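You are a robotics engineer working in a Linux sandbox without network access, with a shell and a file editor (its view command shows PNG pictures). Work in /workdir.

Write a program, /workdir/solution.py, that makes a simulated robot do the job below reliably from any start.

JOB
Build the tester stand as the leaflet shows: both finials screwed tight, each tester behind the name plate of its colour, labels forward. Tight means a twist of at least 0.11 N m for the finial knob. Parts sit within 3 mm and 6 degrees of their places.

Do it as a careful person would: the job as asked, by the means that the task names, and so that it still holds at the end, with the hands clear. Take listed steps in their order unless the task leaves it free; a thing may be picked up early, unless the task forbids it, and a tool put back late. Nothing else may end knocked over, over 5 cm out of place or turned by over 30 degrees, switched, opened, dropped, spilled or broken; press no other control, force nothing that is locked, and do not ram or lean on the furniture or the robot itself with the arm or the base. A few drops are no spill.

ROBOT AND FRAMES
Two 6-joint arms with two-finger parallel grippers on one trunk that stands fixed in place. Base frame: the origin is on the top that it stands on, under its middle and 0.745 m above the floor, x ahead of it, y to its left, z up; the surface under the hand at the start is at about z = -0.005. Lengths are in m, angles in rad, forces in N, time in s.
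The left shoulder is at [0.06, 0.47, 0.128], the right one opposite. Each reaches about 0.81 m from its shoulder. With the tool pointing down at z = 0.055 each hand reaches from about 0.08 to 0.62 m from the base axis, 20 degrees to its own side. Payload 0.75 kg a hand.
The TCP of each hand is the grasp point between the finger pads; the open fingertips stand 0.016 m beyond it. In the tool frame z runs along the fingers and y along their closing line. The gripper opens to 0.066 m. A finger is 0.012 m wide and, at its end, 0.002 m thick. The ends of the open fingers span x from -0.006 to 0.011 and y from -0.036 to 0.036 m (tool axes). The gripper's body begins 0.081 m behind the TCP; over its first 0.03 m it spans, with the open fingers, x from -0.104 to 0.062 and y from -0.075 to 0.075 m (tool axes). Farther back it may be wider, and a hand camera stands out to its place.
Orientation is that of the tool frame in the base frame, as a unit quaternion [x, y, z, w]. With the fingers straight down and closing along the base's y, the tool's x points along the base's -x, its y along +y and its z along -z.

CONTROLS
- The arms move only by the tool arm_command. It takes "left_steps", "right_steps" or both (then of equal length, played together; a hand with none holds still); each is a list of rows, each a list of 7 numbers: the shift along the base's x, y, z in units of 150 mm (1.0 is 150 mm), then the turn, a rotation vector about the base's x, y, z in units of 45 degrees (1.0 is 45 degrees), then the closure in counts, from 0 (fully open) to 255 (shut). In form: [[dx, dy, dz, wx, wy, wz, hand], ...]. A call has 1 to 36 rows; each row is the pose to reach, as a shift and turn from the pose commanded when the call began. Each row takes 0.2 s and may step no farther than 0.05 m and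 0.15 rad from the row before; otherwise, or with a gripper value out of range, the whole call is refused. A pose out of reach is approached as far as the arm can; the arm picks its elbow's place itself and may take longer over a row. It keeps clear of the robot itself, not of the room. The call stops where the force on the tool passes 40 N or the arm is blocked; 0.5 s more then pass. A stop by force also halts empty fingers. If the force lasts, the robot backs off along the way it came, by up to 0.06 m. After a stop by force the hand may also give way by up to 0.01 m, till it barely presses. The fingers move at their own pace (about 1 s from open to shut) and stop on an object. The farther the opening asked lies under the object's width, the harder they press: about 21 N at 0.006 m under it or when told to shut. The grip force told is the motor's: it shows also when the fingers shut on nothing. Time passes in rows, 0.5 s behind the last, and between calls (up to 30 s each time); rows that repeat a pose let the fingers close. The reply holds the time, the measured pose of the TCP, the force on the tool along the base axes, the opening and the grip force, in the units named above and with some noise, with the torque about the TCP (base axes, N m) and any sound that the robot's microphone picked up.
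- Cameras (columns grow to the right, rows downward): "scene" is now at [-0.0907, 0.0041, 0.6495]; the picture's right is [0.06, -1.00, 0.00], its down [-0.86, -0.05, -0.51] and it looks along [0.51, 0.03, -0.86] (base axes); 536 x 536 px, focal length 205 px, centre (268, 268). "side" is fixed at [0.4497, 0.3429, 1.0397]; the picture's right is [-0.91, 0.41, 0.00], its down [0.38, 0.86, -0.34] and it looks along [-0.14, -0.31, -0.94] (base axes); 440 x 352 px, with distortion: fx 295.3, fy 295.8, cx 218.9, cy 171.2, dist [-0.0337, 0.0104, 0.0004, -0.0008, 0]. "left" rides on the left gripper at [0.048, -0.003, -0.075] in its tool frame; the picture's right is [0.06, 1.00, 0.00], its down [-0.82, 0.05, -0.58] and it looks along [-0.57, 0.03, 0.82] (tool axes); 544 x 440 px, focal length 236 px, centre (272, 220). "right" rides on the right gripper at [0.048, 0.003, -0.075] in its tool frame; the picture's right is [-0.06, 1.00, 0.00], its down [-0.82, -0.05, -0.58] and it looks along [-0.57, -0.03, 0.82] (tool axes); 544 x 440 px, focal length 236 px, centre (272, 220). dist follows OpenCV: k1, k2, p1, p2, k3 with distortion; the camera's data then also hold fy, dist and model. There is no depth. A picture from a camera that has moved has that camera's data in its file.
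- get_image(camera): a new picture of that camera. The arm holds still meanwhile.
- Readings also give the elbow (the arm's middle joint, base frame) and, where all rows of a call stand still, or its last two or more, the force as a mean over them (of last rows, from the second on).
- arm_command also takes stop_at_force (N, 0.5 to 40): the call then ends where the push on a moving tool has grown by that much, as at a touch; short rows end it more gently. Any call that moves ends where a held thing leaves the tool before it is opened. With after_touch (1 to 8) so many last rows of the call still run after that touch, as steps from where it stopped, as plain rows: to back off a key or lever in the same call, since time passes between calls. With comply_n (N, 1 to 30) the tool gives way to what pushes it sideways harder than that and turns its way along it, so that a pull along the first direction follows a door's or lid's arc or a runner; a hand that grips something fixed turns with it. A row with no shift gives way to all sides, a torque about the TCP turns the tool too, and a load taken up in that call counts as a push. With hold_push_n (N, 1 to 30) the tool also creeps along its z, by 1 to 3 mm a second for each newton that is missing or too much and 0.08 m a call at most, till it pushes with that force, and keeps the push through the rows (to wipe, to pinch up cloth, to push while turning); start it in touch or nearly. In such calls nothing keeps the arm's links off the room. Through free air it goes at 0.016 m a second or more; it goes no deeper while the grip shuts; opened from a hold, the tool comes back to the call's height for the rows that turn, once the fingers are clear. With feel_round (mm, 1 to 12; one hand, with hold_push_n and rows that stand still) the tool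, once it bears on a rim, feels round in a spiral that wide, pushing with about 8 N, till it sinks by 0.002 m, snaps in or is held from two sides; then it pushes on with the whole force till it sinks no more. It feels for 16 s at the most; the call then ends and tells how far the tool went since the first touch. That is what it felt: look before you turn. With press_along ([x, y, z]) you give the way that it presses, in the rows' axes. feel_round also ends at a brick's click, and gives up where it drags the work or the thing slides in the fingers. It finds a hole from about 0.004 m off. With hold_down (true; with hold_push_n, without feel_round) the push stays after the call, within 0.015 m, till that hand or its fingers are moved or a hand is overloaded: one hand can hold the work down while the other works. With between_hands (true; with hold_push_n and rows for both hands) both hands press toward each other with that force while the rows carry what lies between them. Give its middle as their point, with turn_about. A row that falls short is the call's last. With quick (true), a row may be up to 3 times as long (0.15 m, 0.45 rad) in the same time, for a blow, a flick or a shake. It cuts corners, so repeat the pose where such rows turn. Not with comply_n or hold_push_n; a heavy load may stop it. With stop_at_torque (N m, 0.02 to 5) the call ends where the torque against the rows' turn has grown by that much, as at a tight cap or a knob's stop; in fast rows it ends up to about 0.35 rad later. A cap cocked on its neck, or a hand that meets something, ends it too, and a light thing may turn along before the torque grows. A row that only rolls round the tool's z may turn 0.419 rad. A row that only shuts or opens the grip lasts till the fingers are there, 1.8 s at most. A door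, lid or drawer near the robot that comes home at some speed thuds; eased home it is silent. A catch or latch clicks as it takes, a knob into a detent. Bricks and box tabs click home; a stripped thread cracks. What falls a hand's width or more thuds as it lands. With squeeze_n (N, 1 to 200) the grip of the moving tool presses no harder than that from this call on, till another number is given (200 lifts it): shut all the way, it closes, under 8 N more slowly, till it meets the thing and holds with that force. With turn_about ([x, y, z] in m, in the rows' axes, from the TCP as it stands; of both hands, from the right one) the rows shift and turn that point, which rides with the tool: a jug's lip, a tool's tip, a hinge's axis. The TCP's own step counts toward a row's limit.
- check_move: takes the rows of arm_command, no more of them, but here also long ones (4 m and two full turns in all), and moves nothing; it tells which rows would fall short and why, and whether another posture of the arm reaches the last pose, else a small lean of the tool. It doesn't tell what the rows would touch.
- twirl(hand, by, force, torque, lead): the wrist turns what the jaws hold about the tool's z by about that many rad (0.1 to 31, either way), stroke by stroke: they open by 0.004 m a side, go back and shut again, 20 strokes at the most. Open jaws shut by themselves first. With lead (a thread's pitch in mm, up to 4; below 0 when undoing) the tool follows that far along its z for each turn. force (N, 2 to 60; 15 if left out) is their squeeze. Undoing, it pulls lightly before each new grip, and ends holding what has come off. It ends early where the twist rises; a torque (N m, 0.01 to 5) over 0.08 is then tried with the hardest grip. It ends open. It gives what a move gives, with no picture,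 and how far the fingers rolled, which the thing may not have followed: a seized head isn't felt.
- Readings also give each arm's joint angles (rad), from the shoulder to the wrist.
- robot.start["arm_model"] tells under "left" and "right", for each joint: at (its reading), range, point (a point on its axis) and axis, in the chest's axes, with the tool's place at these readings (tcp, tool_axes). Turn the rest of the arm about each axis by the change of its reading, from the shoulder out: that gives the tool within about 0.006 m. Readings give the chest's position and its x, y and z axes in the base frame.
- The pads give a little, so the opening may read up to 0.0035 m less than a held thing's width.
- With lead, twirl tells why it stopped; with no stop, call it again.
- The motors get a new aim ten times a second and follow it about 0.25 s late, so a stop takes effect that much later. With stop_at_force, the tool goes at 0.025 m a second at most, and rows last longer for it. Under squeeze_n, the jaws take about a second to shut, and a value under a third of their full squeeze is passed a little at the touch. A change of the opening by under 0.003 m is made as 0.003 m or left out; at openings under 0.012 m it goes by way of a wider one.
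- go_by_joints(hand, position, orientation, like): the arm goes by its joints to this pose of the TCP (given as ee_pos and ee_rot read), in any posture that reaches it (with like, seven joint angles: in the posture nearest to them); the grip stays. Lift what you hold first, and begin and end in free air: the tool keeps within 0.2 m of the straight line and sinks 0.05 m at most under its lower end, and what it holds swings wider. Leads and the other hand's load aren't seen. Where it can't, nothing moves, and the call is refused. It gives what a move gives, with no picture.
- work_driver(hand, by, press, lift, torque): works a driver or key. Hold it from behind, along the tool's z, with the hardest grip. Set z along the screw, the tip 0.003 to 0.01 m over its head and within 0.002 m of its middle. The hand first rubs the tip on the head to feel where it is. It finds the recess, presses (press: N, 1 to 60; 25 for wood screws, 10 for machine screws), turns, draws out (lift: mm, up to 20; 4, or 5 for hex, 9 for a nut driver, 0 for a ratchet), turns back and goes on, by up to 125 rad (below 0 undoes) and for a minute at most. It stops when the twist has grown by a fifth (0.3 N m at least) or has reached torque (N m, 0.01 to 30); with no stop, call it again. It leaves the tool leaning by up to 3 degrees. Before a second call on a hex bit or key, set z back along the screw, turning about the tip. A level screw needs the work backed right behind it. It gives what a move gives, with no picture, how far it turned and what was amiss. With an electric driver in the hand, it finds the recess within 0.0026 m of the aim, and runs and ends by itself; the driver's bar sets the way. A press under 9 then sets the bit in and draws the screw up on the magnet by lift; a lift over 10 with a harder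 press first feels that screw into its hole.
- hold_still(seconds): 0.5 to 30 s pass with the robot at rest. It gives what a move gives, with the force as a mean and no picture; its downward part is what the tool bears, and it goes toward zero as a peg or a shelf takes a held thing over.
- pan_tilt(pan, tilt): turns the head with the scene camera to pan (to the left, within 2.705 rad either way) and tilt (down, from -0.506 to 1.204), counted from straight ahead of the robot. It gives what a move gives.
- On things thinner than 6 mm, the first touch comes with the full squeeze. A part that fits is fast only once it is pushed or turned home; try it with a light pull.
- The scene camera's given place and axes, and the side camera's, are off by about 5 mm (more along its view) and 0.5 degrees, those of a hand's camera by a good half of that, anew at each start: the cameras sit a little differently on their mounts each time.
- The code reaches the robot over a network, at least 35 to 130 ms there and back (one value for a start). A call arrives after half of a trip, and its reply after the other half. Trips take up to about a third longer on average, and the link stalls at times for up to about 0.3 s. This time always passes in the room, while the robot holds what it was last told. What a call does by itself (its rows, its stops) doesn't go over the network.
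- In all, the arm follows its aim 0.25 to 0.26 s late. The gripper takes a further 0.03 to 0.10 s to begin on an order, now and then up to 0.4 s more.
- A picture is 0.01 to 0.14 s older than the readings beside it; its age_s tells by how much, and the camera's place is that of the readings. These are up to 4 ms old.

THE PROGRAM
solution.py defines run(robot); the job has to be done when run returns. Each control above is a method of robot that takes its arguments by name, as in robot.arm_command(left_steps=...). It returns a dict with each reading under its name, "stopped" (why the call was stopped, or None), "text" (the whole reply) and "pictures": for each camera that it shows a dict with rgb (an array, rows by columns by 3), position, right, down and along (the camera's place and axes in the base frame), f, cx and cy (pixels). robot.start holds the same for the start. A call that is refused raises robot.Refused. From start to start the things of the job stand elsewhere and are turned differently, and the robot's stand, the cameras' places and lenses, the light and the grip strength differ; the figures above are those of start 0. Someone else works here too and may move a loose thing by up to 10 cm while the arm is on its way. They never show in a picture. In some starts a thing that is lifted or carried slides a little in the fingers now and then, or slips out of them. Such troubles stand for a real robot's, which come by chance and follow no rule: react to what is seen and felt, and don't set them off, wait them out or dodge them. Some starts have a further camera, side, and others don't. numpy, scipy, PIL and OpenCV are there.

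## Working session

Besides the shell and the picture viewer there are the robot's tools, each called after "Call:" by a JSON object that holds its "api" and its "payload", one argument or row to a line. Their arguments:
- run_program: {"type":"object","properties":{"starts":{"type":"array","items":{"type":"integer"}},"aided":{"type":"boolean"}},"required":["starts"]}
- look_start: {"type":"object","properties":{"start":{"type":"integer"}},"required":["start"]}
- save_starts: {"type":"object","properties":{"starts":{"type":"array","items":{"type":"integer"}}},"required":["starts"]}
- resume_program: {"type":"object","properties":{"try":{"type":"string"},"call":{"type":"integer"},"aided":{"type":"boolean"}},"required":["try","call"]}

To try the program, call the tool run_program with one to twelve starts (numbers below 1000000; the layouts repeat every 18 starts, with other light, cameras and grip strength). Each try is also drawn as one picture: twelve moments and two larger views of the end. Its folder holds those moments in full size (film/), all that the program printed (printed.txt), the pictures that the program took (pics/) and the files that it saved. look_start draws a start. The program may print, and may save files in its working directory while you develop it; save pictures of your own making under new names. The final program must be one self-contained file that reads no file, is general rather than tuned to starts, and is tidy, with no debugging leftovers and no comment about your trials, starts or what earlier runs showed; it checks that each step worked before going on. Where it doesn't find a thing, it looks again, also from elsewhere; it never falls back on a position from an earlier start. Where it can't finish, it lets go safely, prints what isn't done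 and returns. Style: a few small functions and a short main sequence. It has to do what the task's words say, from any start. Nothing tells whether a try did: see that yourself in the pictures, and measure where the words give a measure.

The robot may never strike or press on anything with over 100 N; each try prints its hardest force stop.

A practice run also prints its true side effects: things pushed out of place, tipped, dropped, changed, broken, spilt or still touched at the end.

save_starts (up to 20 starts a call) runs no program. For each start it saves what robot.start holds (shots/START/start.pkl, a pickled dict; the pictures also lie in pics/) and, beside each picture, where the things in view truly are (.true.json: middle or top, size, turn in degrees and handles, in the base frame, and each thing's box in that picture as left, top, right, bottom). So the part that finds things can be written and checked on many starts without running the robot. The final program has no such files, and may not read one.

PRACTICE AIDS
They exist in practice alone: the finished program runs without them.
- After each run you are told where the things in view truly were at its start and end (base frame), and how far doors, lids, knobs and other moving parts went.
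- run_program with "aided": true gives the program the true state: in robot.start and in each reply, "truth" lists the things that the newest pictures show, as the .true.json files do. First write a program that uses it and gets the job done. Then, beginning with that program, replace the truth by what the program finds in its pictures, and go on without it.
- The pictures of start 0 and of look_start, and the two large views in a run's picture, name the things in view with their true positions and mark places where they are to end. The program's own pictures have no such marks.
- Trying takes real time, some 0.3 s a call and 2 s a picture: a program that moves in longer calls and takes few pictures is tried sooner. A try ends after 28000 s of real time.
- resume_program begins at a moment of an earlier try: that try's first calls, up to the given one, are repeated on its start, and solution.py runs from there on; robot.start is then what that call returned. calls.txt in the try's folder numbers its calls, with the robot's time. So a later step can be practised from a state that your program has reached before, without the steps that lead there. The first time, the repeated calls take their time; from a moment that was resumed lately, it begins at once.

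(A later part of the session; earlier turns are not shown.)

```bash
cd /workdir && cat src/c_vision.py src/d_kinematics.py
```

```text
# ---------------------------------------------------------------- pictures

PIXEL_ERROR, MODEL_ERROR = 0.4, 0.3


class View:
    """A picture with its camera's pose and the parts of the robot that may be in the way."""

    def __init__(self, picture, pose, screens=()):
        self.pose, self.screens = pose, list(screens)
        self.focal, self.centre = picture["f"], np.array([picture["cx"], picture["cy"]]) - 0.5
        self.rgb = cv2.GaussianBlur(np.asarray(picture["rgb"], np.float32), (0, 0), 0.7)
        self.size = np.array(self.rgb.shape[1::-1])
        self.tone = np.log(self.rgb + 40)
        dx, dy = (cv2.Sobel(self.tone, -1, *order) / 8 for order in ((1, 0), (0, 1)))
        doubled = np.dstack([(dx * dx - dy * dy).sum(2), (2 * dx * dy).sum(2)])
        doubled /= (dx * dx + dy * dy).sum(2, keepdims=True) + 0.035 ** 2
        self.edge_fields = {blur: cv2.GaussianBlur(doubled, (0, 0), blur) for blur in (0.7, 1.5, 3, 5)}

    def correct(self, pose):
        self.screens = [(shape, pose @ inv(self.pose) @ at) for shape, at in self.screens]
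        self.pose = pose

    def project(self, points):
        local = (points - self.pose[:3, 3]) @ self.pose[:3, :3]
        return local[..., :2] / np.maximum(local[..., 2:], 1e-3) * self.focal + self.centre

    def sees(self, points, screens):
        """Which points lie in the picture and behind none of the (shape, pose) screens."""
        pixels = self.project(points)
        seen = ((pixels > 3) & (pixels < self.size - 4)).all(1)
        points = points + 2.5 * unit(self.pose[:3, 3] - points)
        for shape, pose in self.screens + list(screens):
            back = inv(pose)
            seen[seen] = ~shape.hides(apply(back, self.pose[:3, 3]), apply(back, points[seen]), 1.0)
        return seen

    def colours(self, points):
        """Hue, saturation and brightness at rows of points."""
        return cv2.split(cv2.cvtColor(sample(self.rgb, self.project(points)) / self.arm.white, cv2.COLOR_RGB2HSV))

    def likeness(self, points, hue):
        """How well each row of points shows this hue, or black if it is None."""
        h, s, v = self.colours(points)
        if hue is None:
            return np.clip((0.4 - v) / 0.15, 0, 1).mean(1)
        is_warm = hue in (GOLD, HUES["amber"])  # wood comes close to these hues, but is duller
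        vivid, width = ((s - 0.38) / 0.14, 16) if is_warm else (s / 0.3, 30)
        return (np.clip(vivid, 0, 1) * np.exp(-(((h - hue + 180) % 360 - 180) / width) ** 4)).mean(1)


def sample(image, pixels):
    return cv2.remap(image, pixels.astype(np.float32), None, cv2.INTER_LINEAR)


class Outline:
    """Points along the edges that a view shows of a shape, and how a twist in `frame` moves them."""

    def __init__(self, view, shape, pose, frame=None, screens=None, most=500):
        eye = apply(inv(pose), view.pose[:3, 3])
        a, b, one, other = shape.edges.transpose(1, 0, 2)
        facing = np.array([(unit(eye - a) * normal).sum(1) for normal in (one, other)])
        shown = (facing.prod(0) < 0) | (facing.min(0) > 0.2 * shape.is_mark) & (shape.is_mark | shape.is_sharp)
        a, along = a[shown], (b - a)[shown]
        ends = np.r_[0, np.cumsum(norm(unit(a - eye) - unit(a + along - eye), axis=1) * view.focal + 1e-6)]
        places = np.interp(np.arange(1, ends[-1], max(2.5, ends[-1] / most)), ends, np.arange(len(ends)))
        edge = places.astype(int)
        points = a[edge] + along[edge] * (places - edge)[:, None]
        seen = ~shape.hides(eye, points, -0.2 - shape.sunk)
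        if screens is not None:
            seen &= view.sees(apply(pose, points), screens)
        points, edge = points[seen], edge[seen]
        self.view, self.is_mark = view, shape.is_mark[shown][edge]
        self.points = apply(pose, points)
        self.pixels = view.project(self.points)
        self.tangent = unit(view.project(apply(pose, points + 0.01 * unit(along[edge]))) - self.pixels)
        self.normal = self.tangent[:, ::-1] * [-1, 1]
        if frame is not None:
            local = apply(inv(frame), self.points)
            self.motion = np.array([view.project(apply(frame @ twist(step), local)) - self.pixels
                                    for step in np.eye(6) * 1e-5]) / 1e-5

    def agreement(self, pixels, blur):
        """For each set of pixels, how many of the points lie there on an edge of their direction."""
        x, y = self.normal.T
        field = sample(self.view.edge_fields[blur], pixels)
        return field.reshape(len(pixels), -1) @ np.c_[x * x - y * y, 2 * x * y].ravel().astype(np.float32)

    def measure(self, reach):
        """Per point: its motion across the edge and the offset of the picture's edge, in units of
        their error, and a weight. Errors along an outline are alike, so it counts for few points."""
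        steps = np.arange(-reach - 0.5, reach + 0.6, 0.25)
        line = self.pixels[:, None] + self.normal[:, None] * steps[:, None]
        profile = sum(sample(self.view.tone, line + k * self.tangent[:, None]) for k in (-1, 0, 1)) / 3
        level = np.exp(profile)
        rise = (level[:, 4:] - level[:, :-4]) / level.mean(1, keepdims=True)
        strength = norm(rise, axis=2) * (~self.is_mark[:, None] | (rise.sum(2) > 0))
        steps = steps[2:-2]
        peak = (strength * np.exp(-0.5 * (steps / reach) ** 2)).argmax(1)
        top = strength[np.arange(len(peak)), peak]
        crest = np.maximum(strength - 0.6 * top[:, None], 1e-9) * (abs(steps - steps[peak, None]) < 1.3)
        weight = top ** 2 / (top ** 2 + 0.05 ** 2) * (abs(steps[peak]) < reach) * min(1, 20 / len(peak))
        error = np.hypot(PIXEL_ERROR, MODEL_ERROR * self.view.focal / norm(self.points - self.view.pose[:3, 3], axis=1))
        return ((self.motion * self.normal).sum(2) / error).T, crest @ steps / crest.sum(1) / error, weight


class Fit:
    """The pose near a guess at which a shape's edges match the views.

    `slack` tells how far the guess may be off, along and about the axes of `frame`. `quality`
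    is the share of the visible edges that the pictures bear out.
    """

    def __init__(self, shape, guess, views, slack, screens=(), frame=None):
        self.shape, self.guess, self.views, self.slack, self.screens = shape, guess, views, slack, screens
        self.frame = guess if frame is None else frame
        self.offset, self.information = np.zeros(6), np.zeros((6, 6))
        self.move(0)
        if self.count:
            self.search()
        for reach in (3, 2, 2):
            if self.count:
                self.refine(reach)
        self.quality = sum(o.agreement(o.pixels[None], 0.7)[0] for o in self.outlines) / (self.count + 10)

    def move(self, by):
        self.offset = self.offset + by
        frame = self.frame @ twist(self.offset)
        self.pose = frame @ inv(self.frame) @ self.guess
        outlines = [Outline(view, self.shape, self.pose, frame, self.screens) for view in self.views]
        self.outlines = [outline for outline in outlines if len(outline.pixels)]
        self.count = sum(len(outline.pixels) for outline in self.outlines)

    def search(self):
        """Narrows a cloud of random twists down on ever less blurred edges."""
        blur = max(np.median(norm(o.motion.T * self.slack, axis=(0, 2))) for o in self.outlines) / 2
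        mean, scatter = np.zeros(6), np.eye(6)
        for level in [b for b in (5, 5, 3, 3, 1.5) if b < blur] + [1.5, 0.7]:
            cloud = mean + RNG.normal(size=(1500 if level > 2 else 400, 6)) @ np.linalg.cholesky(scatter).T
            score = sum(o.agreement(o.pixels + np.tensordot(cloud * self.slack, o.motion, 1), level)
                        for o in self.outlines)
            best = cloud[np.argsort(-score * np.exp(-0.01 * (cloud ** 2).sum(1)))[:25]]
            mean, scatter = best[:8].mean(0), 1.5 * np.cov(best.T) + 1e-6 * np.eye(6)
        self.move(mean * self.slack)

    def refine(self, reach):
        motion, offset, weight = map(np.concatenate, zip(*[o.measure(reach) for o in self.outlines]))
        step = np.zeros(6)
        for _ in range(5):
            trust = weight / (1 + ((offset - motion @ step) / (0.6 * reach)) ** 2)
            self.information = motion.T @ (motion * trust[:, None])
            step = np.linalg.solve(self.information + np.diag(self.slack ** -2.),
                                   motion.T @ (offset * trust) - self.offset / self.slack ** 2)
        self.move(step)



def grid(reach, step):
    """Level shifts out to a reach along x and y."""
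    return np.array(list(product(*[np.arange(-far, far + 1, step) for far in np.broadcast_to(reach, 2)], [0.])))


def sweep(shape, poses, shifts, views, blur, most, screens=(), hues=()):
    """How well the views' edges bear out each pose (rows) after each shift (columns)."""
    middles = np.mean([apply(pose, shape.middle) for pose in poses], axis=0) + shifts
    shown = [(view, view.sees(middles, screens)) for view in views]
    shown = sorted(shown, key=lambda entry: -entry[1].mean() / norm(entry[0].pose[:3, 3] - middles.mean(0)))[:6]
    scores = np.zeros((len(poses), len(shifts)))
    for (view, seen), (score, pose) in product(shown, zip(scores, poses)):
        if seen.any():
            outline = Outline(view, shape, shift(*shifts[seen].mean(0)) @ pose, most=most)
            pixels = view.project(outline.points + (shifts[seen] - shifts[seen].mean(0))[:, None])
            colour = np.prod([0.2 + view.likeness(apply(pose, shape.core) + shifts[seen, None], hue) for hue in hues], axis=0)
            score[seen] += colour * outline.agreement(pixels, blur) / len(outline.points)
    return scores / (1 + sum(seen for _, seen in shown))

# ---------------------------------------------------------------- kinematics

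UPPER_ARM, FOREARM, HAND_LENGTH = (59.6, 0., 300.), 300., 199.7
JOINT_RANGE = np.array([[-3.05, -1.81, 0.04, -3.05, 0.2, -3.05], [3.05, 1.22, 3.1, 3.05, 2.19, 3.05]])
# Usual sizes of an arm's errors: joint zeros, sag, base place, link lengths, camera mount.
ERROR_SIZES = np.r_[0.03, 0.015, 0.02, [0.05] * 3, [2e-5] * 4, [3.] * 3, [1.] * 2, spread(3, 0.3)]


def pointing(azimuth, tilt, roll=0.):
    """A tool that points down, tilted towards an azimuth. Unrolled, its camera looks that way."""
    return turn(z=azimuth) @ turn(y=180 - tilt) @ turn(z=roll)


class Linkage:
    """An arm's geometry: as its motors read it, and with its calibrated errors."""

    def __init__(self, shoulder):
        self.shoulder = np.array(shoulder, float)
        self.errors = np.zeros(len(ERROR_SIZES))

    def chain(self, q, longer=(0, 0)):
        """Frames of the shoulder, elbow, forearm, wrist and tool."""
        shoulder = shift(*self.shoulder) @ turn(z=q[0] / DEG) @ turn(y=q[1] / DEG)
        elbow = shoulder @ twist([*np.add(UPPER_ARM, [0, 0, longer[0]]), 0, q[2] - np.pi / 2, 0])
        forearm = elbow @ twist([FOREARM + longer[1], 0, 0, q[3], 0, 0])
        wrist = forearm @ turn(y=q[4] / DEG + 90)
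        return shoulder, elbow, forearm, wrist, wrist @ twist([0, 0, HAND_LENGTH, 0, 0, q[5]])

    def read_pose(self, q):
        return self.chain(q)[-1]

    def read_joints(self, pose):
        """The joint angles that read as this pose, elbow up; out of reach, the arm is stretched."""
        x, y, z = apply(pose, [0, 0, -HAND_LENGTH]) - self.shoulder
        upper, span = norm(UPPER_ARM), norm([x, y, z])
        crank = np.arctan2(UPPER_ARM[0], UPPER_ARM[2])
        at_shoulder = np.arccos(np.clip((upper ** 2 + span ** 2 - FOREARM ** 2) / (2 * upper * span), -1, 1))
        bend = np.arccos(np.clip((span ** 2 - upper ** 2 - FOREARM ** 2) / (2 * upper * FOREARM), -1, 1))
        q = [np.arctan2(y, x), np.arctan2(np.hypot(x, y), z) - at_shoulder - crank, bend + crank]
        r = turn(y=90 - (q[1] + q[2]) / DEG) @ turn(z=-q[0] / DEG) @ pose
        return np.r_[q, np.arctan2(r[1, 2], -r[2, 2]), np.arccos(np.clip(r[0, 2], -1, 1)), np.arctan2(r[0, 1], -r[0, 0])]

    def true_pose(self, q):
        zeros, sag, base, longer, _ = np.split(self.errors, [6, 10, 13, 15])
        *joints, tool = self.chain(q)
        arms = [(joint[:2, axis], tool[:2, 3] - joint[:2, 3]) for joint, axis in zip(joints, (1, 1, 0, 1))]
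        levers = [axis[1] * out[0] - axis[0] * out[1] for axis, out in arms]
        return shift(*base) @ self.chain(q + zeros + np.r_[0, sag * levers, 0], longer)[-1]

    def joints_for(self, pose, rounds=3):
        """The joint readings at which the tool truly has this pose."""
        wish = pose
        for _ in range(rounds):
            q = self.read_joints(wish) - self.errors[:6]
            wish = moved(wish, difference(pose, self.true_pose(q)))
        return self.read_joints(wish) - self.errors[:6]

    def allows(self, q, margin=0.):
        """Whether the joints are in range, with the elbow well short of straight."""
        return q[2] > 0.5 + 2 * margin and (q > JOINT_RANGE[0] + margin).all() and (q < JOINT_RANGE[1] - margin).all()
```

```bash
cd /workdir && cat src/e_arm.py src/f_cell.py
```

```text
# ---------------------------------------------------------------- an arm

OPEN = 66.
TRAVEL_GAP = 25.
FRICTION_LEAD = np.array([5, 11, 7, 1, 1.5, 4]) * 1e-3  # how far each joint trails its aim, rad
USUAL_SAG = np.array([0, -9, -7, 0, -6, 0]) * 1e-3  # how far the aims lie off to bear the arm's weight
UP = np.array([0., 0., 1.])
CLEAR_SIGHT = np.array([-0.33, 0, 0.94])  # the camera's ray that passes the fingertips, tool axes


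def camera_pose(picture):
    axes = Rotation.from_matrix(np.c_[picture["right"], picture["down"], picture["along"]])
    return twist(np.r_[np.multiply(picture["position"], 1000), axes.as_rotvec()])


def hand_solids(tool, width):
    return [(FINGER, tool @ np.diag([1, side, 1, 1]) @ shift(y=width / 2)) for side in (1, -1)] + [(PALM, tool)]


class Arm:
    """Moves an arm by its true poses, making up for the give and friction of its joints."""

    def __init__(self, cell, side, sign):
        self.cell, self.side, self.sign = cell, side, sign
        self.links = Linkage((60, 470 * sign, 128))
        self.home = self.links.read_joints(shift(290, 420 * sign, 300) @ pointing(0, 5))
        self.mount = inv(self.reading) @ camera_pose(cell.readings["pictures"][side])
        self.aim, self.sag, self.lead = self.q + USUAL_SAG, USUAL_SAG, np.zeros(6)
        self.opening, self.load, self.grip = OPEN, None, None
        self.white = np.full(3, 180, np.float32)

    @property
    def reading(self):
        place, quaternion = (self.cell.readings[self.side + name] for name in ("_ee_pos", "_ee_rot"))
        return twist(np.r_[np.multiply(place, 1000), Rotation.from_quat(quaternion).as_rotvec()])

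    @property
    def q(self):
        return self.links.read_joints(self.reading)

    @property
    def pose(self):
        return self.links.true_pose(self.q)

    @property
    def width(self):
        return 1000 * self.cell.readings[self.side + "_gripper_width"]

    @property
    def other(self):
        return self.cell.arms[self.sign > 0]

    def camera(self, q):
        return self.links.true_pose(q) @ self.mount @ twist(self.links.errors[-6:])

    def bearing(self, point):
        x, y, _ = point - self.links.shoulder
        return np.arctan2(y, x) / DEG

    def solids(self, q, width=None):
        """The fingers, the palm, the links and what the hand holds."""
        tool = self.links.true_pose(q)
        held = [(self.load.shape, tool @ self.grip)] if self.load else []
        upper, _, lower, *_ = self.links.chain(q + self.links.errors[:6])
        return hand_solids(tool, width or self.width) + [(LOWER_LINK, lower), (UPPER_LINK, upper)] + held

    def between(self, a, b, step):
        """Joint angles from a to b, at most `step` apart for the tool."""
        move = difference(self.links.read_pose(b), self.links.read_pose(a))
        count = int(np.ceil(max(norm(move[:3]) / step, norm(move[3:]) / 0.14, abs(b - a).max() / 0.2)))
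        stops = np.linspace(a, b, count + 1)
        return [b] if count < 2 else [q for pair in zip(stops, stops[1:]) for q in self.between(*pair, step)]

    def follow(self, path, step=40, rest=2):
        """Goes through a list of joint angles, then stands still for `rest` rows."""
        aims, last = [self.aim], self.q
        for q in path:
            moving = abs(q - last) > 2e-3
            self.lead, last = np.where(moving, FRICTION_LEAD * np.sign(q - last), self.lead), np.where(moving, q, last)
            aims += self.between(aims[-1], q + self.lead + self.sag, step)
        self.command(aims[1:] + aims[-1:] * rest)

    def command(self, aims, **options):
        """Sends joint angles as rows. Tells whether a rising torque ended them; any other stop is a trouble."""
        for chunk in np.array_split(aims, 1 + (len(aims) - 1) // 36):
            start = self.links.read_pose(self.aim)
            moves = [difference(self.links.read_pose(q), start) / np.repeat([150, 45 * DEG], 3) for q in chunk]
            rows = [move.tolist() + [round(255 * (1 - self.opening / OPEN))] for move in moves]
            reply = self.cell.call("arm_command", **{self.side + "_steps": rows}, **options)
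            self.aim, stop = chunk[-1], reply["stopped"] or "out of reach" * ("out of reach" in reply["text"])
            if stop:
                self.aim, self.sag, self.lead = self.q + USUAL_SAG, USUAL_SAG, np.zeros(6)
                if "torque" in stop:
                    return True
                raise Trouble(f"the {self.side} arm did not get there ({stop})")
        return False

    def set_fingers(self, opening):
        self.opening = opening
        self.command([self.aim] * 6)

    def roll(self, to, **options):
        """Turns the last joint alone."""
        angles = np.linspace(self.aim[5], to, 2 + int(abs(to - self.aim[5]) / 0.14))[1:]
        return self.command([np.r_[self.aim[:5], angle] for angle in angles], **options)

    def trim(self):
        """Measures the sag; the arm has to be in free air."""
        self.sag = self.aim - self.lead - self.q

    def slide(self, pose, step=15, rest=2):
        """Moves the tool in a straight line."""
        start = self.pose
        move = difference(pose, start)
        shares = np.linspace(0, 1, 2 + int(norm(move[:3]) / step))[1:]
        self.follow([self.links.joints_for(moved(start, move * share)) for share in shares], rest=rest)

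    def approach(self, pose, point=(0, 0, 0), way=UP, within=0.6):
        """Comes down along `way` in ever shorter steps, till a point of the tool is where the pose puts it.

        The large joints stick when they reverse, so small misses are made up by leaning the tool.
        """
        pivot, wrist = pose @ shift(*point), [0, 0, -HAND_LENGTH]
        for wanted in (30, 17, 9, 4, 1.5, 0.5, 0, 0, 0):
            self.trim()
            miss = difference(self.pose @ shift(*point), pivot)
            left = miss[2] / way[2]
            if left < 1.3 and norm(miss[:2]) < within and abs(miss[5]) < 0.7 * within * DEG:
                return
            if wanted < 2 or left > wanted + 3:
                x, y, _ = apply(self.pose, wrist) - apply(pose, wrist) - way * max(left, 0)
                lean = np.array([0, 0, 0, -y, x, 0]) / (apply(pose, wrist)[2] - pivot[2, 3])
                leaning = moved(pivot, lean * (norm(lean) < 0.8 * DEG)) @ inv(shift(*point))
                self.slide(shift(*way * np.clip(left, 0, wanted) + UP * np.clip(left, -1.5, 0)) @ leaning, step=5)

    def route(self, goal):
        """A way to these joint angles that keeps clear of everything, grown from both of its ends."""
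        start, others = self.q, self.cell.obstacles(self)
        ends = [(q, self.cell.gap(self.solids(q), others, TRAVEL_GAP) - 2) for q in (start, goal)]

        def is_clear(a, b):
            for q in RNG.permutation(self.between(a, b, 20)):
                needed = min(TRAVEL_GAP - attempt / 30, *[gap + 60 * norm((q - end)[:3]) for end, gap in ends])
                if self.cell.gap(self.solids(q), others, needed) < needed:
                    return False
            return True

        outward, inward = trees = [[start]], [[goal]]
        pairs = [(outward[0], inward[0])]
        for attempt in range(450):
            for one, other in pairs:
                if is_clear(one[-1], other[-1]):
                    return one[1:] + other[::-1]
            tree, far, wild = trees[attempt % 2], trees[1 - attempt % 2], attempt >= 10
            path, pairs = tree[RNG.integers(len(tree)) if wild else -1], []
            q = path[-1] + (far[0][0] - path[-1]) * RNG.random(6) * (wild and RNG.random() < 0.3)
            hop = 45 * UP + wild * RNG.normal(size=3) * 50
            q = self.links.read_joints(shift(*hop) @ self.links.read_pose(q))
            if self.links.allows(q, 0.11) and is_clear(path[-1], q):
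                tree.append(path + [q])
                nearest = min(far, key=lambda other: norm((other[-1] - q) * [3, 3, 3, 1, 1, 0.3]))
                pairs = [(outward[-1], inward[-1]), (nearest, tree[-1]) if attempt % 2 else (tree[-1], nearest)]
        raise Trouble(f"no free way for the {self.side} arm")

    def travel(self, goal):
        stops = [self.q] + self.route(goal)
        path = stops[:1] + [q for pair in zip(stops, stops[1:]) for q in self.between(*pair, 35)]
        self.follow(path[1:-1] + [goal + (path[-2] - goal) * share for share in (0.4, 0.1, 0)], step=48)
        self.trim()
        # An unusual sag means that the robot's aim is not quite where it is thought to be.
        self.sag = USUAL_SAG + np.clip(0.75 * (self.sag - USUAL_SAG), -0.015, 0.015)
        self.aim = self.q + self.lead + self.sag

    def park(self):
        if abs(self.q - self.home).max() > 0.1:
            self.travel(self.home)

    def photograph(self):
        picture = self.cell.robot.get_image(camera=self.side)["pictures"][self.side]
        q = self.links.read_joints(camera_pose(picture) @ inv(self.mount))
        fingers = hand_solids(self.links.true_pose(q), self.width)[:2]
        view = View(picture, self.camera(q), fingers + self.other.solids(self.other.q)[:5])
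        view.arm, view.q = self, q
        return view

    def look_at(self, points, distance, swing=0., tilt=0., roll=0., avoid=()):
        """A picture of some points, from a free stand near the one given that shows most of them."""
        others, points = self.cell.obstacles(self), np.atleast_2d(points)
        target, self.opening = points.mean(0), OPEN
        for attempt in range(800):
            far, side, lean, spin = [distance, swing, tilt, roll] + RNG.normal(size=4) * [4, 4, 2, 4] * attempt ** 0.5
            tool = pointing(self.bearing(target) + side, lean, spin)
            q = self.links.joints_for(shift(*target - apply(tool, self.mount[:3, 3] + far * CLEAR_SIGHT)) @ tool, 0)
            if self.links.allows(q, 0.1) and lean < 55:
                eye, body = self.camera(q)[:3, 3], self.solids(q, OPEN)
                sights = points + 35 * unit(eye - points)
                hidden = np.any([shape.hides(apply(inv(pose), eye), apply(inv(pose), sights), 3)
                                 for shape, pose in others if shape is not UNEXPLORED], axis=0)
                if (hidden.mean() <= attempt / 400 and self.cell.gap(body, others, TRAVEL_GAP) >= TRAVEL_GAP
                        and clearance(body, avoid, 45) >= 45):
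                    self.travel(q)
                    return self.photograph()
        raise Trouble(f"the {self.side} camera cannot get a view")


# ---------------------------------------------------------------- the workplace

# A pose for a thing, so deep in its holder.
Spot = namedtuple("Spot", "pose depth holder")


class Thing:
    """A part: where it is, and its seat, which lies `depth` deep under a point of its base."""

    def __init__(self, name, shape, hue=None, base=None, at=(0, 0, 0), depth=0):
        self.name, self.shape, self.hue = name, shape, hue
        self.base, self.at, self.depth = base, at, depth
        self.pose, self.sunk, self.holder, self.is_tight = None, 0, None, False
        self.last_pose, self.failed_grips = None, []

    @property
    def spot(self):
        return Spot(self.pose, self.sunk, self.holder)

    @property
    def seat(self):
        return Spot(self.base.pose @ shift(*self.at) @ shift(z=-self.depth), self.depth, self.base)

    @property
    def is_done(self):
        if self.holder is not self.base or not self.sunk:
            return False
        off = inv(self.seat.pose) @ self.pose
        return norm(off[:2, 3]) < 8 and {TESTER: abs(heading(off)) < 3.5, FINIAL: self.is_tight}.get(self.shape, True)


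class Cell:
    """The robot and what it knows of the things before it."""

    def __init__(self, robot):
        self.robot, self.readings = robot, robot.start
        self.arms = [Arm(self, "left", 1), Arm(self, "right", -1)]
        plinth = self.plinth = Thing("plinth", PLINTH)
        riser = self.riser = Thing("riser", RISER, WALNUT, plinth, (0, 25, 32), POCKET_DEPTH)
        self.posts = [Thing(f"{side} post", POST, BRASS, plinth, (x, 70, 32), SOCKET_DEPTH)
                      for side, x in (("left", -112), ("right", 112))]
        self.header = Thing("header card", HEADER, BLACK, plinth, (0, 70, 221 - SOCKET_DEPTH), GROOVE_DEPTH)
        self.finials = [Thing(f"finial of the {post.name}", FINIAL, GOLD, post, (0, 0, 197), STUD_LENGTH)
                        for post in self.posts]
        back, front = {"blue": -64, "purple": 64}, {"amber": -75, "pink": 0, "green": 75}
        self.plates = [Thing(f"{colour} plate", PLATE, HUES[colour], base, (x, y, z), SLOT_DEPTH)
                       for row, base, y, z in ((back, riser, -19.5, 36), (front, plinth, -72, 32))
                       for colour, x in reversed(row.items())]
        self.testers = [Thing(f"{colour} tester", TESTER, HUES[colour], base, (x, y, z), WELL_DEPTH)
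                        for row, base, y, z in ((back, riser, 8, 36), (front, plinth, -37, 32))
                        for colour, x in row.items()]
        self.cup = Thing("blotter cup", CUP, BLACK, riser, (0, 8, 36), WELL_DEPTH)
        self.things = [plinth, riser, *self.posts, self.header, *self.finials, *self.plates,
                       self.testers[0], self.cup, *self.testers[1:]]
        self.parts = self.things[1:]
        self.body = [(POLE, shift())] + [(ARM_BASE, shift(*arm.links.shoulder[:2])) for arm in self.arms]
        self.scenery, self.table = list(self.body), 0.

    def call(self, control, **arguments):
        try:
            self.readings = getattr(self.robot, control)(**arguments)
        except self.robot.Refused as refusal:
            raise Trouble(f"the robot refused a move ({refusal})")
        return self.readings

    def solids(self, *but):
        held = [arm.load for arm in self.arms]
        return self.scenery + [(t.shape, t.pose) for t in self.things if t.pose is not None and t not in (*but, *held)]

    def loads(self):
        return [(arm.load.shape, arm.pose @ arm.grip) for arm in self.arms if arm.load not in (None, self.plinth)]

    def lost(self):
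        return [(t.shape, t.last_pose) for t in self.parts if t.pose is None and t.last_pose is not None]

    def obstacles(self, arm):
        """What an arm has to avoid; a lost thing may well be near where it was."""
        return self.solids() + self.lost() + arm.other.solids(arm.other.q)

    def gap(self, solids, others, enough):
        lowest = min((shape.points @ pose[2, :3]).min() + pose[2, 3] for shape, pose in solids)
        return clearance(solids, others, min(enough, lowest - self.table))

    def move(self, thing, pose):
        """Notes a thing's new pose; what it holds goes with it."""
        for other in self.things:
            if other.holder is thing:
                self.move(other, pose @ inv(thing.pose) @ other.pose)
        thing.pose = pose

    def lose(self, thing, pose):
        """Notes that a thing, last known at this pose, has to be looked for."""
        for other in self.things:
            if other.holder is thing:
                self.lose(other, other.pose)
        thing.pose, thing.sunk, thing.holder, thing.last_pose = None, 0, None, pose

    def overview(self, pan=0.):
        self.call("pan_tilt", pan=pan, tilt=1.0)
        picture = self.robot.get_image(camera="scene")["pictures"]["scene"]
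        return View(picture, camera_pose(picture), [solid for arm in self.arms for solid in arm.solids(arm.q)])
```

```bash
cd /workdir && cat src/g_finding.py src/h_survey.py
```

```text
# ---------------------------------------------------------------- finding things

TRAY_SLOTS = {POST: ("right", [(-75, 100), (75, 100)]), HEADER: ("left", [(0, 106)]),
              PLATE: ("left", [(-72, -41), (0, -41), (72, -41), (-40, -106), (40, -106)])}
LEAST_SCORE, SURE_SCORE = 0.33, 0.5


def best_fit(shape, guesses, views, slack, screens=()):
    return max((Fit(shape, guess, views, slack, screens) for guess in guesses), key=lambda fit: fit.quality)


def find_large(shape, view, around, reach, angles, height_slack=0.):
    """The best fit of an upright shape within reach of a point."""
    poses, shifts = [shift(*around) @ turn(z=angle) for angle in angles], grid(reach, 6)
    scores = sweep(shape, poses, shifts, [view], 0.7, 200)
    guesses = [shift(*shifts[scores[i].argmax()]) @ poses[i] for i in np.argsort(-scores.max(1))[:6]]
    return best_fit(shape, guesses, [view], spread([4, 4, height_slack], [0, 0, 2]))


def surface_height(cell, points, *but):
    """Height of the table, mat, plinth or riser that would bear a thing at each point."""
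    height = np.full(len(points), cell.table)
    for shape, pose in cell.solids(*but):
        if shape in (PLINTH, RISER, *MATS.values()):
            over = shape.distance(apply(inv(pose), points) * [1, 1, 0] + shape.middle) < 6
            height[over] = np.maximum(height[over], pose[2, 3] + 2 * shape.middle[2])
    return height


def resting(shape, attitude):
    """The pose in which a shape rests on the origin in this attitude."""
    x, y, _ = apply(attitude, shape.middle)
    return shift(-x, -y, -apply(attitude, shape.points)[:, 2].min()) @ attitude


def attitudes(shape, step):
    """The ways in which a shape can stand, and those in which it can lie."""
    headings = [turn(z=angle) for angle in range(0, 360, step)]
    standing = {TESTER: [turn()], CUP: [turn()], FINIAL: [turn(), turn(x=180)], RISER: headings,
                POST: headings[:180 // step], PLATE: headings[:180 // step]}
    rolls = (90,) if shape in ROUND else (0, 90) if shape is POST else (0,)
    return standing.get(shape, []), [level @ turn(x=-90) @ turn(z=roll) for level, roll in product(headings, rolls)]


def looseness(shape, pose, is_sunk):
    """The slack of a thing in a slot, or of one that slides and swivels but hardly tilts."""
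    if is_sunk:
        return spread([2.5, 2.5, 4], 0) if shape is FINIAL else spread([1.5, 1.5, 0.5], [1, 1, 0.7])
    up = abs(pose[2, :3])
    return spread(2.5 - 1.5 * up, (1 + 3 * up) * [1, 1, shape not in ROUND])


def likely_poses(cell, thing, poses, views):
    """The four shifts of these poses over the table that the views bear out best."""
    step, blur = (3, 0.7) if thing.shape.radius < 30 else (4, 1.5)
    found = []
    for tile in grid((288, 528), 96) + (320, -20, 0):
        shifts = tile + grid(48, step)
        shifts[:, 2] = surface_height(cell, shifts, thing)
        scores = sweep(thing.shape, poses, shifts, views, blur, 40, cell.solids(thing), [thing.hue])
        found.append(np.c_[scores.max(0), scores.argmax(0), shifts])
    found = np.vstack(found)
    for _ in range(4):
        best = found[found[:, 0].argmax()]
        yield shift(*best[2:]) @ poses[int(best[1])]
        found = found[norm(found[:, 2:4] - best[2:4], axis=1) > 20]


def showing(cell, thing, pose, views):
    """The nearest views that would show the thing at this pose."""
    core = apply(pose, thing.shape.core)
    views = [view for view in views if view.sees(core, cell.solids(thing)).mean() > 0.4]
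    far = {view: norm(view.pose[:3, 3] - core[0]) for view in views}
    views.sort(key=far.get)
    return views[:2] + [view for view in views[2:6] if far[view] < 1.35 * far[views[1]]]


def hole_evidence(pose, views):
    """How far the views bear out that a finial's dark hole lies where this pose has it."""
    darkness = []
    for view in views:
        if unit(apply(inv(pose), view.pose[:3, 3]))[2] < -0.45:
            hole, face = sample(view.tone, view.project(apply(pose, [circle(0, 0, 0, r) for r in (1.3, 7)]))).mean(2)
            darkness.append(np.clip(np.percentile(face, 10) - np.median(hole) - 0.1, -0.15, 0.2))
    return np.mean(darkness or [0 if is_upright(pose) else -0.12])


def name_evidence(pose, views):
    """How far the views bear out that a lying plate's top is lettered and its foot blank."""
    bands = apply(pose, [grid((14, 3), 1.5)[:, [0, 2, 1]] + (0, 0, z) for z in (22, 5)])
    darkness = [np.diff(sample(view.tone, view.project(bands)).mean((1, 2))) for view in views]
    return np.clip(np.mean(darkness or [0]), -0.15, 0.1) * (not is_upright(pose))


def confirm(cell, thing, guesses, views, is_sunk=False, least=LEAST_SCORE):
    """Takes the guess for the thing's pose at which outline and colour fit best. Gives its score, or 0."""
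    best, shape, others = 0, thing.shape, cell.solids(thing)
    evidence = {FINIAL: hole_evidence, PLATE: name_evidence}.get(shape, lambda *_: 0)
    for guess in guesses:
        near, pivot = showing(cell, thing, guess, views), guess if is_sunk else guess @ shift(*shape.middle)
        fit = Fit(shape, guess, near, looseness(shape, guess, is_sunk), others, pivot)
        colour = sum(view.likeness(apply(fit.pose, [shape.core]), thing.hue)[0] for view in near) / (len(near) + 0.1)
        score = (fit.quality + evidence(fit.pose, near)) * min(1, colour / 0.35)
        is_free = all(other.distance(apply(inv(at) @ fit.pose, [shape.middle])) > -3 for other, at in others)
        log("   ", thing.name, "colour %.2f q %.2f score %.2f" % (colour, fit.quality, score * is_free), len(near), fit.pose[:3, 3], fit.pose[2, 2].round(2))  # LOG
        if is_free and score > max(best, least):
            best, thing.pose = score, fit.pose
    return best


def lookalikes(cell, thing):
    """The poses that are easily mistaken for the one that a loose thing is thought to have."""
    x, y, z = apply(thing.pose, thing.shape.middle)
    if thing.shape is FINIAL:
        ways_up = product(set(surface_height(cell, circle(x, y, 0, 12), thing)), sum(attitudes(FINIAL, 20), []))
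        return [shift(x, y, floor) @ resting(FINIAL, attitude) for floor, attitude in ways_up]
    reversed_pose = shift(x, y, z) @ turn(z=180) @ shift(-x, -y, -z) @ thing.pose
    return [reversed_pose] if thing.shape is RISER or not is_upright(thing.pose) else []


def recognise(cell, thing, views, margin=0.12):
    """Confirms a thing where it is thought to be, whichever way round it is there. Gives its score, or 0."""
    others = [] if thing.sunk else lookalikes(cell, thing)
    score = confirm(cell, thing, [thing.pose], views, thing.sunk, LEAST_SCORE * (0.8 if thing.sunk else 1))
    score = confirm(cell, thing, others, views, least=max(LEAST_SCORE, score + margin)) or score
    if thing is cell.riser and thing.is_done:
        thing.pose = thing.seat.pose
    if score and thing.shape is TESTER and is_upright(thing.pose):
        thing.pose = thing.pose @ read_label(cell, thing, thing.pose, views)
    return score


def find_loose(cell, thing, views):
    """Looks all over the table for a thing that stands or lies loose."""
    score = 0
    for group in attitudes(thing.shape, 10):
        if group and score < SURE_SCORE:
            guesses = likely_poses(cell, thing, [resting(thing.shape, one) for one in group], views)
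            score = confirm(cell, thing, guesses, views, least=max(score, LEAST_SCORE)) or score
    return score


def slots(cell, thing):
    """The slots that the trays have for things of this shape."""
    side, places = TRAY_SLOTS.get(thing.shape, ("left", []))
    return [Spot(dict(cell.scenery)[MATS[side]] @ shift(x, y, 14 - SLOT_DEPTH), SLOT_DEPTH, None) for x, y in places]


def find(cell, thing, views):
    """Looks for a thing in the slots of its tray, in its seat and loose. Gives its score, or 0."""
    spots = slots(cell, thing) + ([thing.seat] if thing.base.pose is not None else [])
    score = confirm(cell, thing, [spot.pose for spot in spots], views, is_sunk=True)
    if score:
        _, thing.sunk, thing.holder = min(spots, key=lambda spot: norm(spot.pose - thing.pose))
    return (score or find_loose(cell, thing, views)) and max(recognise(cell, thing, views, margin=0), LEAST_SCORE)


def read_label(cell, tester, pose, views):
    """The turn about its axis from a tester's front, at this pose, to where the views show its label.

    The label shows against the glass in those colours that the glass holds back.
    """
    angles = np.arange(-180, 180, 1.)
    outward = np.c_[np.sin(angles * DEG), -np.cos(angles * DEG), 0 * angles]
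    points = apply(pose, 15 * outward[:, None] + np.outer([20, 57, *range(27, 52, 3)], UP))
    covered = np.cos((angles[:, None] - angles) * DEG) > np.cos(LABEL_SPAN * DEG)
    tint = cv2.cvtColor(np.float32([[[tester.hue, 1, 1]]]), cv2.COLOR_HSV2RGB).ravel()
    score = 0.4 * np.exp(-(angles / 15) ** 2)
    for view in views:
        eye = apply(inv(pose), view.pose[:3, 3]) - 40 * UP
        facing = (outward * unit(eye * [1, 1, 0] - 15 * outward)).sum(1)
        seen = view.sees(points.reshape(-1, 3), cell.solids(tester)).reshape(len(angles), -1)
        pale = sample(view.tone, view.project(points)) @ ((1 - tint) / sum(1 - tint) - 0.7 * tint / sum(tint))
        edge = np.tanh(5 * np.median(((np.roll(pale, -2, 0) - np.roll(pale, 2, 0)) * seen)[:, 2:], 1))
        face = (np.tanh(5 * (np.median(pale[:, 2:], 1)[:, None] - pale[:, :2])) - 0.25) * seen[:, :2]
        weight = np.maximum(facing - 0.5, 0) * norm(eye[:2]) * 1e4 / norm(eye) ** 3
        score += covered @ (weight * face.mean(1) * (seen.mean(1) > 0.7))
        score += 45 * (np.roll(weight * edge, LABEL_SPAN) - np.roll(weight * edge, -LABEL_SPAN))
    log("label", angles[score.argmax()], score.max().round(1))  # LOG
    return turn(z=angles[score.argmax()])


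def refit(cell, thing, views, slack, frame=None):
    """A thing's pose by these views, or None if they show too little of it. A seated riser counts as plinth."""
    parts = (thing, cell.riser) if thing is cell.plinth and cell.riser.is_done else (thing,)
    shape = PLINTH_AND_RISER if len(parts) > 1 else thing.shape
    fit = Fit(shape, thing.pose, views, slack, cell.solids(*parts) + cell.loads(), frame)
    return fit.pose if fit.quality > 0.42 and fit.count > 40 else None


def track(cell, thing, views, slack):
    """Corrects a thing's pose from views that show enough of it."""
    pose = refit(cell, thing, views, slack)
    if pose is not None:
        cell.move(thing, pose)
    return pose is not None


def align(cell, view):
    """Corrects a view's camera so that it shows the plinth where that is known to be."""
    pose = refit(cell, cell.plinth, [view], spread(2, 0.3), view.pose)
    if pose is not None:
        view.correct(cell.plinth.pose @ inv(pose) @ view.pose)
    return pose is not None


# ---------------------------------------------------------------- the first look round

# Camera stands: distance, swing, tilt and roll, after the point looked at where there is one.
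CALIBRATION_STANDS = [(340, 0, 10, 0), (340, 50, 15, 0), (350, -50, 20, 30), (360, 0, 25, -80), (330, 0, 10, 110), (380, 20, 35, 10)]
SURVEY_STANDS = {
    "left": [((300, 260, 0), 350, 30, 0), ((300, 260, 0), 350, -30, 0), ((450, 200, 0), 370, 20, 10),
             ((300, 360, 0), 300, 25, 15)],
    "right": [((200, -230, 0), 350, 20, -20), ((420, -230, 0), 360, -20, 0), ((480, -380, 0), 370, 0, 5),
              ((330, -330, 0), 350, 60, -5), ((300, -450, 0), 370, -80, 10), ((330, -300, 0), 400, -70, 22)]}
FACING_ROBOT = range(-120, -59, 2)


def find_plinth(cell):
    """Finds the plinth roughly in the head's picture, which it returns."""
    for pan in (0., 0.3, -0.3):
        view = cell.overview(pan)
        fit = find_large(PLINTH, view, (300, 0, -5), (170, 200), range(0, 360, 5), height_slack=6)
        if fit.quality > 0.5:
            cell.move(cell.plinth, fit.pose)
            return view
    raise Trouble("the plinth is not to be seen")


def sight_plinth(cell, view, slack):
    fit = Fit(PLINTH, cell.plinth.pose, [view], slack, frame=view.pose)
    if fit.quality < 0.55 or fit.count < 120:
        return []
    doubt = inv(fit.information + 1e-6 * np.eye(6)) + np.diag(spread(0.3, 0.06) ** 2)
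    return [(view, inv(fit.pose) @ view.pose, np.linalg.cholesky(inv(doubt)).T)]


def calibrate(cell, sightings):
    """Solves for the arms' errors and the plinth's pose from (view, camera on plinth, weights)."""
    start = cell.plinth.pose

    def misfit(unknown):
        for arm, share in zip(cell.arms, unknown[4:].reshape(2, -1)):
            arm.links.errors = share * ERROR_SIZES
        cell.plinth.pose = start @ shift(*unknown[:3] * 30) @ turn(z=unknown[3] * 3)
        return np.concatenate([unknown] + [weights @ untwist(inv(view.arm.camera(view.q)) @ cell.plinth.pose @ seen)
                                           for view, seen, weights in sightings])

    known = np.concatenate([np.zeros(4)] + [arm.links.errors / ERROR_SIZES for arm in cell.arms])
    return misfit(least_squares(misfit, known, method="lm", max_nfev=200).x)[len(known):].reshape(-1, 6)


def look_round(cell):
    """Calibrates both arms on the plinth and returns their views of the whole table."""
    sightings, views = [], []
    for arm in cell.arms:
        for stand in CALIBRATION_STANDS * 2:
            if sum(view.arm is arm for view, *_ in sightings) < len(CALIBRATION_STANDS):
                views.append(arm.look_at(apply(cell.plinth.pose, PLINTH.middle * 2), *stand))
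                sightings += sight_plinth(cell, views[-1], spread(8, 3.5))
                calibrate(cell, sightings)
        for target, *stand in SURVEY_STANDS[arm.side]:
            views.append(arm.look_at(target, *stand))
            sightings += sight_plinth(cell, views[-1], spread(3, 0.7))
        arm.park()
        tops = [sample(view.rgb, view.project(apply(view.pose @ inv(seen), [grid((120, 80), 10) + [0, 0, 32]])))[0]
                for view, seen, _ in sightings if view.arm is arm]
        if len(tops) < 5:
            raise Trouble(f"the {arm.side} camera does not make out the plinth")
        arm.white = np.percentile(np.vstack(tops[:5]), 60, axis=0).astype(np.float32)
    log("calibration", calibrate(cell, sightings).std(1).round(1))  # LOG
    calibrate(cell, sightings)
    for view in views:
        view.correct(view.arm.camera(view.q))
    return views


def survey(cell):
    """Finds the furniture and the parts; a part that is not found keeps no pose."""
    cell.scenery = cell.body + [(UNEXPLORED, shift())]
    for arm in cell.arms:
        arm.follow([arm.q + [0, -0.2, 0.15, 0, -0.05, 0]], step=20)
    for arm in cell.arms:
        arm.park()
    overview = find_plinth(cell)
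    first_guess = cell.plinth.pose
    table = find_large(TABLE, overview, (310, 0, first_guess[2, 3]), (120, 160), range(-105, -74)).pose
    cell.scenery.append((WALLS, table))
    views = look_round(cell)
    correction = cell.plinth.pose @ inv(first_guess)
    overview.correct(correction @ overview.pose)
    cell.scenery, cell.table = cell.body + [(WALLS, correction @ table)], cell.plinth.pose[2, 3]
    for shape, x, y in ((LEAFLET, 530, 0), (MATS["left"], 330, 270), (MATS["right"], 330, -290)):
        rough = find_large(shape, overview, (x, y, cell.table), 150, FACING_ROBOT)
        cell.scenery.append((shape, Fit(shape, rough.pose, views, spread([5, 5, 0], [0, 0, 1]), cell.solids()).pose))
    find_missing(cell, views)
    log('SURVEY', cell)  # LOG


def inspect(cell, thing, views):
    """Adds two close views of the place where a thing is thought to be; unless they show it, it is lost."""
    core, close = apply(thing.pose, thing.shape.core), []
    arm = min(cell.arms, key=lambda arm: abs(norm(core[0] - arm.links.shoulder) - 330))
    with suppress(Trouble):
        for swing in (-35, 35):
            close.append(arm.look_at(core, 200 + thing.shape.radius, swing, 15))
    arm.park()
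    views += close
    if not recognise(cell, thing, close, margin=0):
        cell.lose(thing, thing.pose)
    log("INSPECTED", thing.name, thing.pose is not None)  # LOG


def find_missing(cell, views):
    """Looks for the parts that have no pose, the large ones first, and inspects the doubtful finds."""
    for _ in range(3):
        missing = sorted((part for part in cell.parts if part.pose is None), key=lambda part: -part.shape.radius)
        scores = [find(cell, part, views) for part in missing]
        doubtful = [part for part, score in zip(missing, scores) if score and (score < SURE_SCORE or not is_upright(part.pose))]
        if not doubtful:
            return
        for part in doubtful:
            if part.pose is not None:
                inspect(cell, part, views)


def take_stock(cell):
    """Looks at the whole table afresh, and finds what is lost or no longer where it was."""
    views = []
    for arm in cell.arms:
        arm.other.park()
        stands = [(apply(cell.plinth.pose, (0, 0, 60)), 340, swing, 20) for swing in (-45, 0, 45)] + SURVEY_STANDS[arm.side]
        stands += [((*pose[:2, 3], 20), 290, swing, 10) for (_, pose), swing in product(cell.lost(), (-50, 50))
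                   if pose[1, 3] * arm.sign > -80][:4]
        for target, *stand in stands:
            with suppress(Trouble):
                views.append(arm.look_at(target + RNG.normal(size=3) * 15, *stand))
        arm.park()
    if not track(cell, cell.plinth, views, spread([3, 3, 1.5], [0, 0, 1])):
        find_plinth(cell)
        if not track(cell, cell.plinth, views, spread(8, [0, 0, 2])):
            raise Trouble("the plinth is not to be seen")
    for part in cell.parts:
        if part.pose is not None and showing(cell, part, part.pose, views) and not recognise(cell, part, views):
            inspect(cell, part, views)
    log("STOCK lost", [t.name for t in cell.things if t.pose is None])  # LOG
    find_missing(cell, views)
    log("STOCK missing", [t.name for t in cell.things if t.pose is None])  # LOG
```

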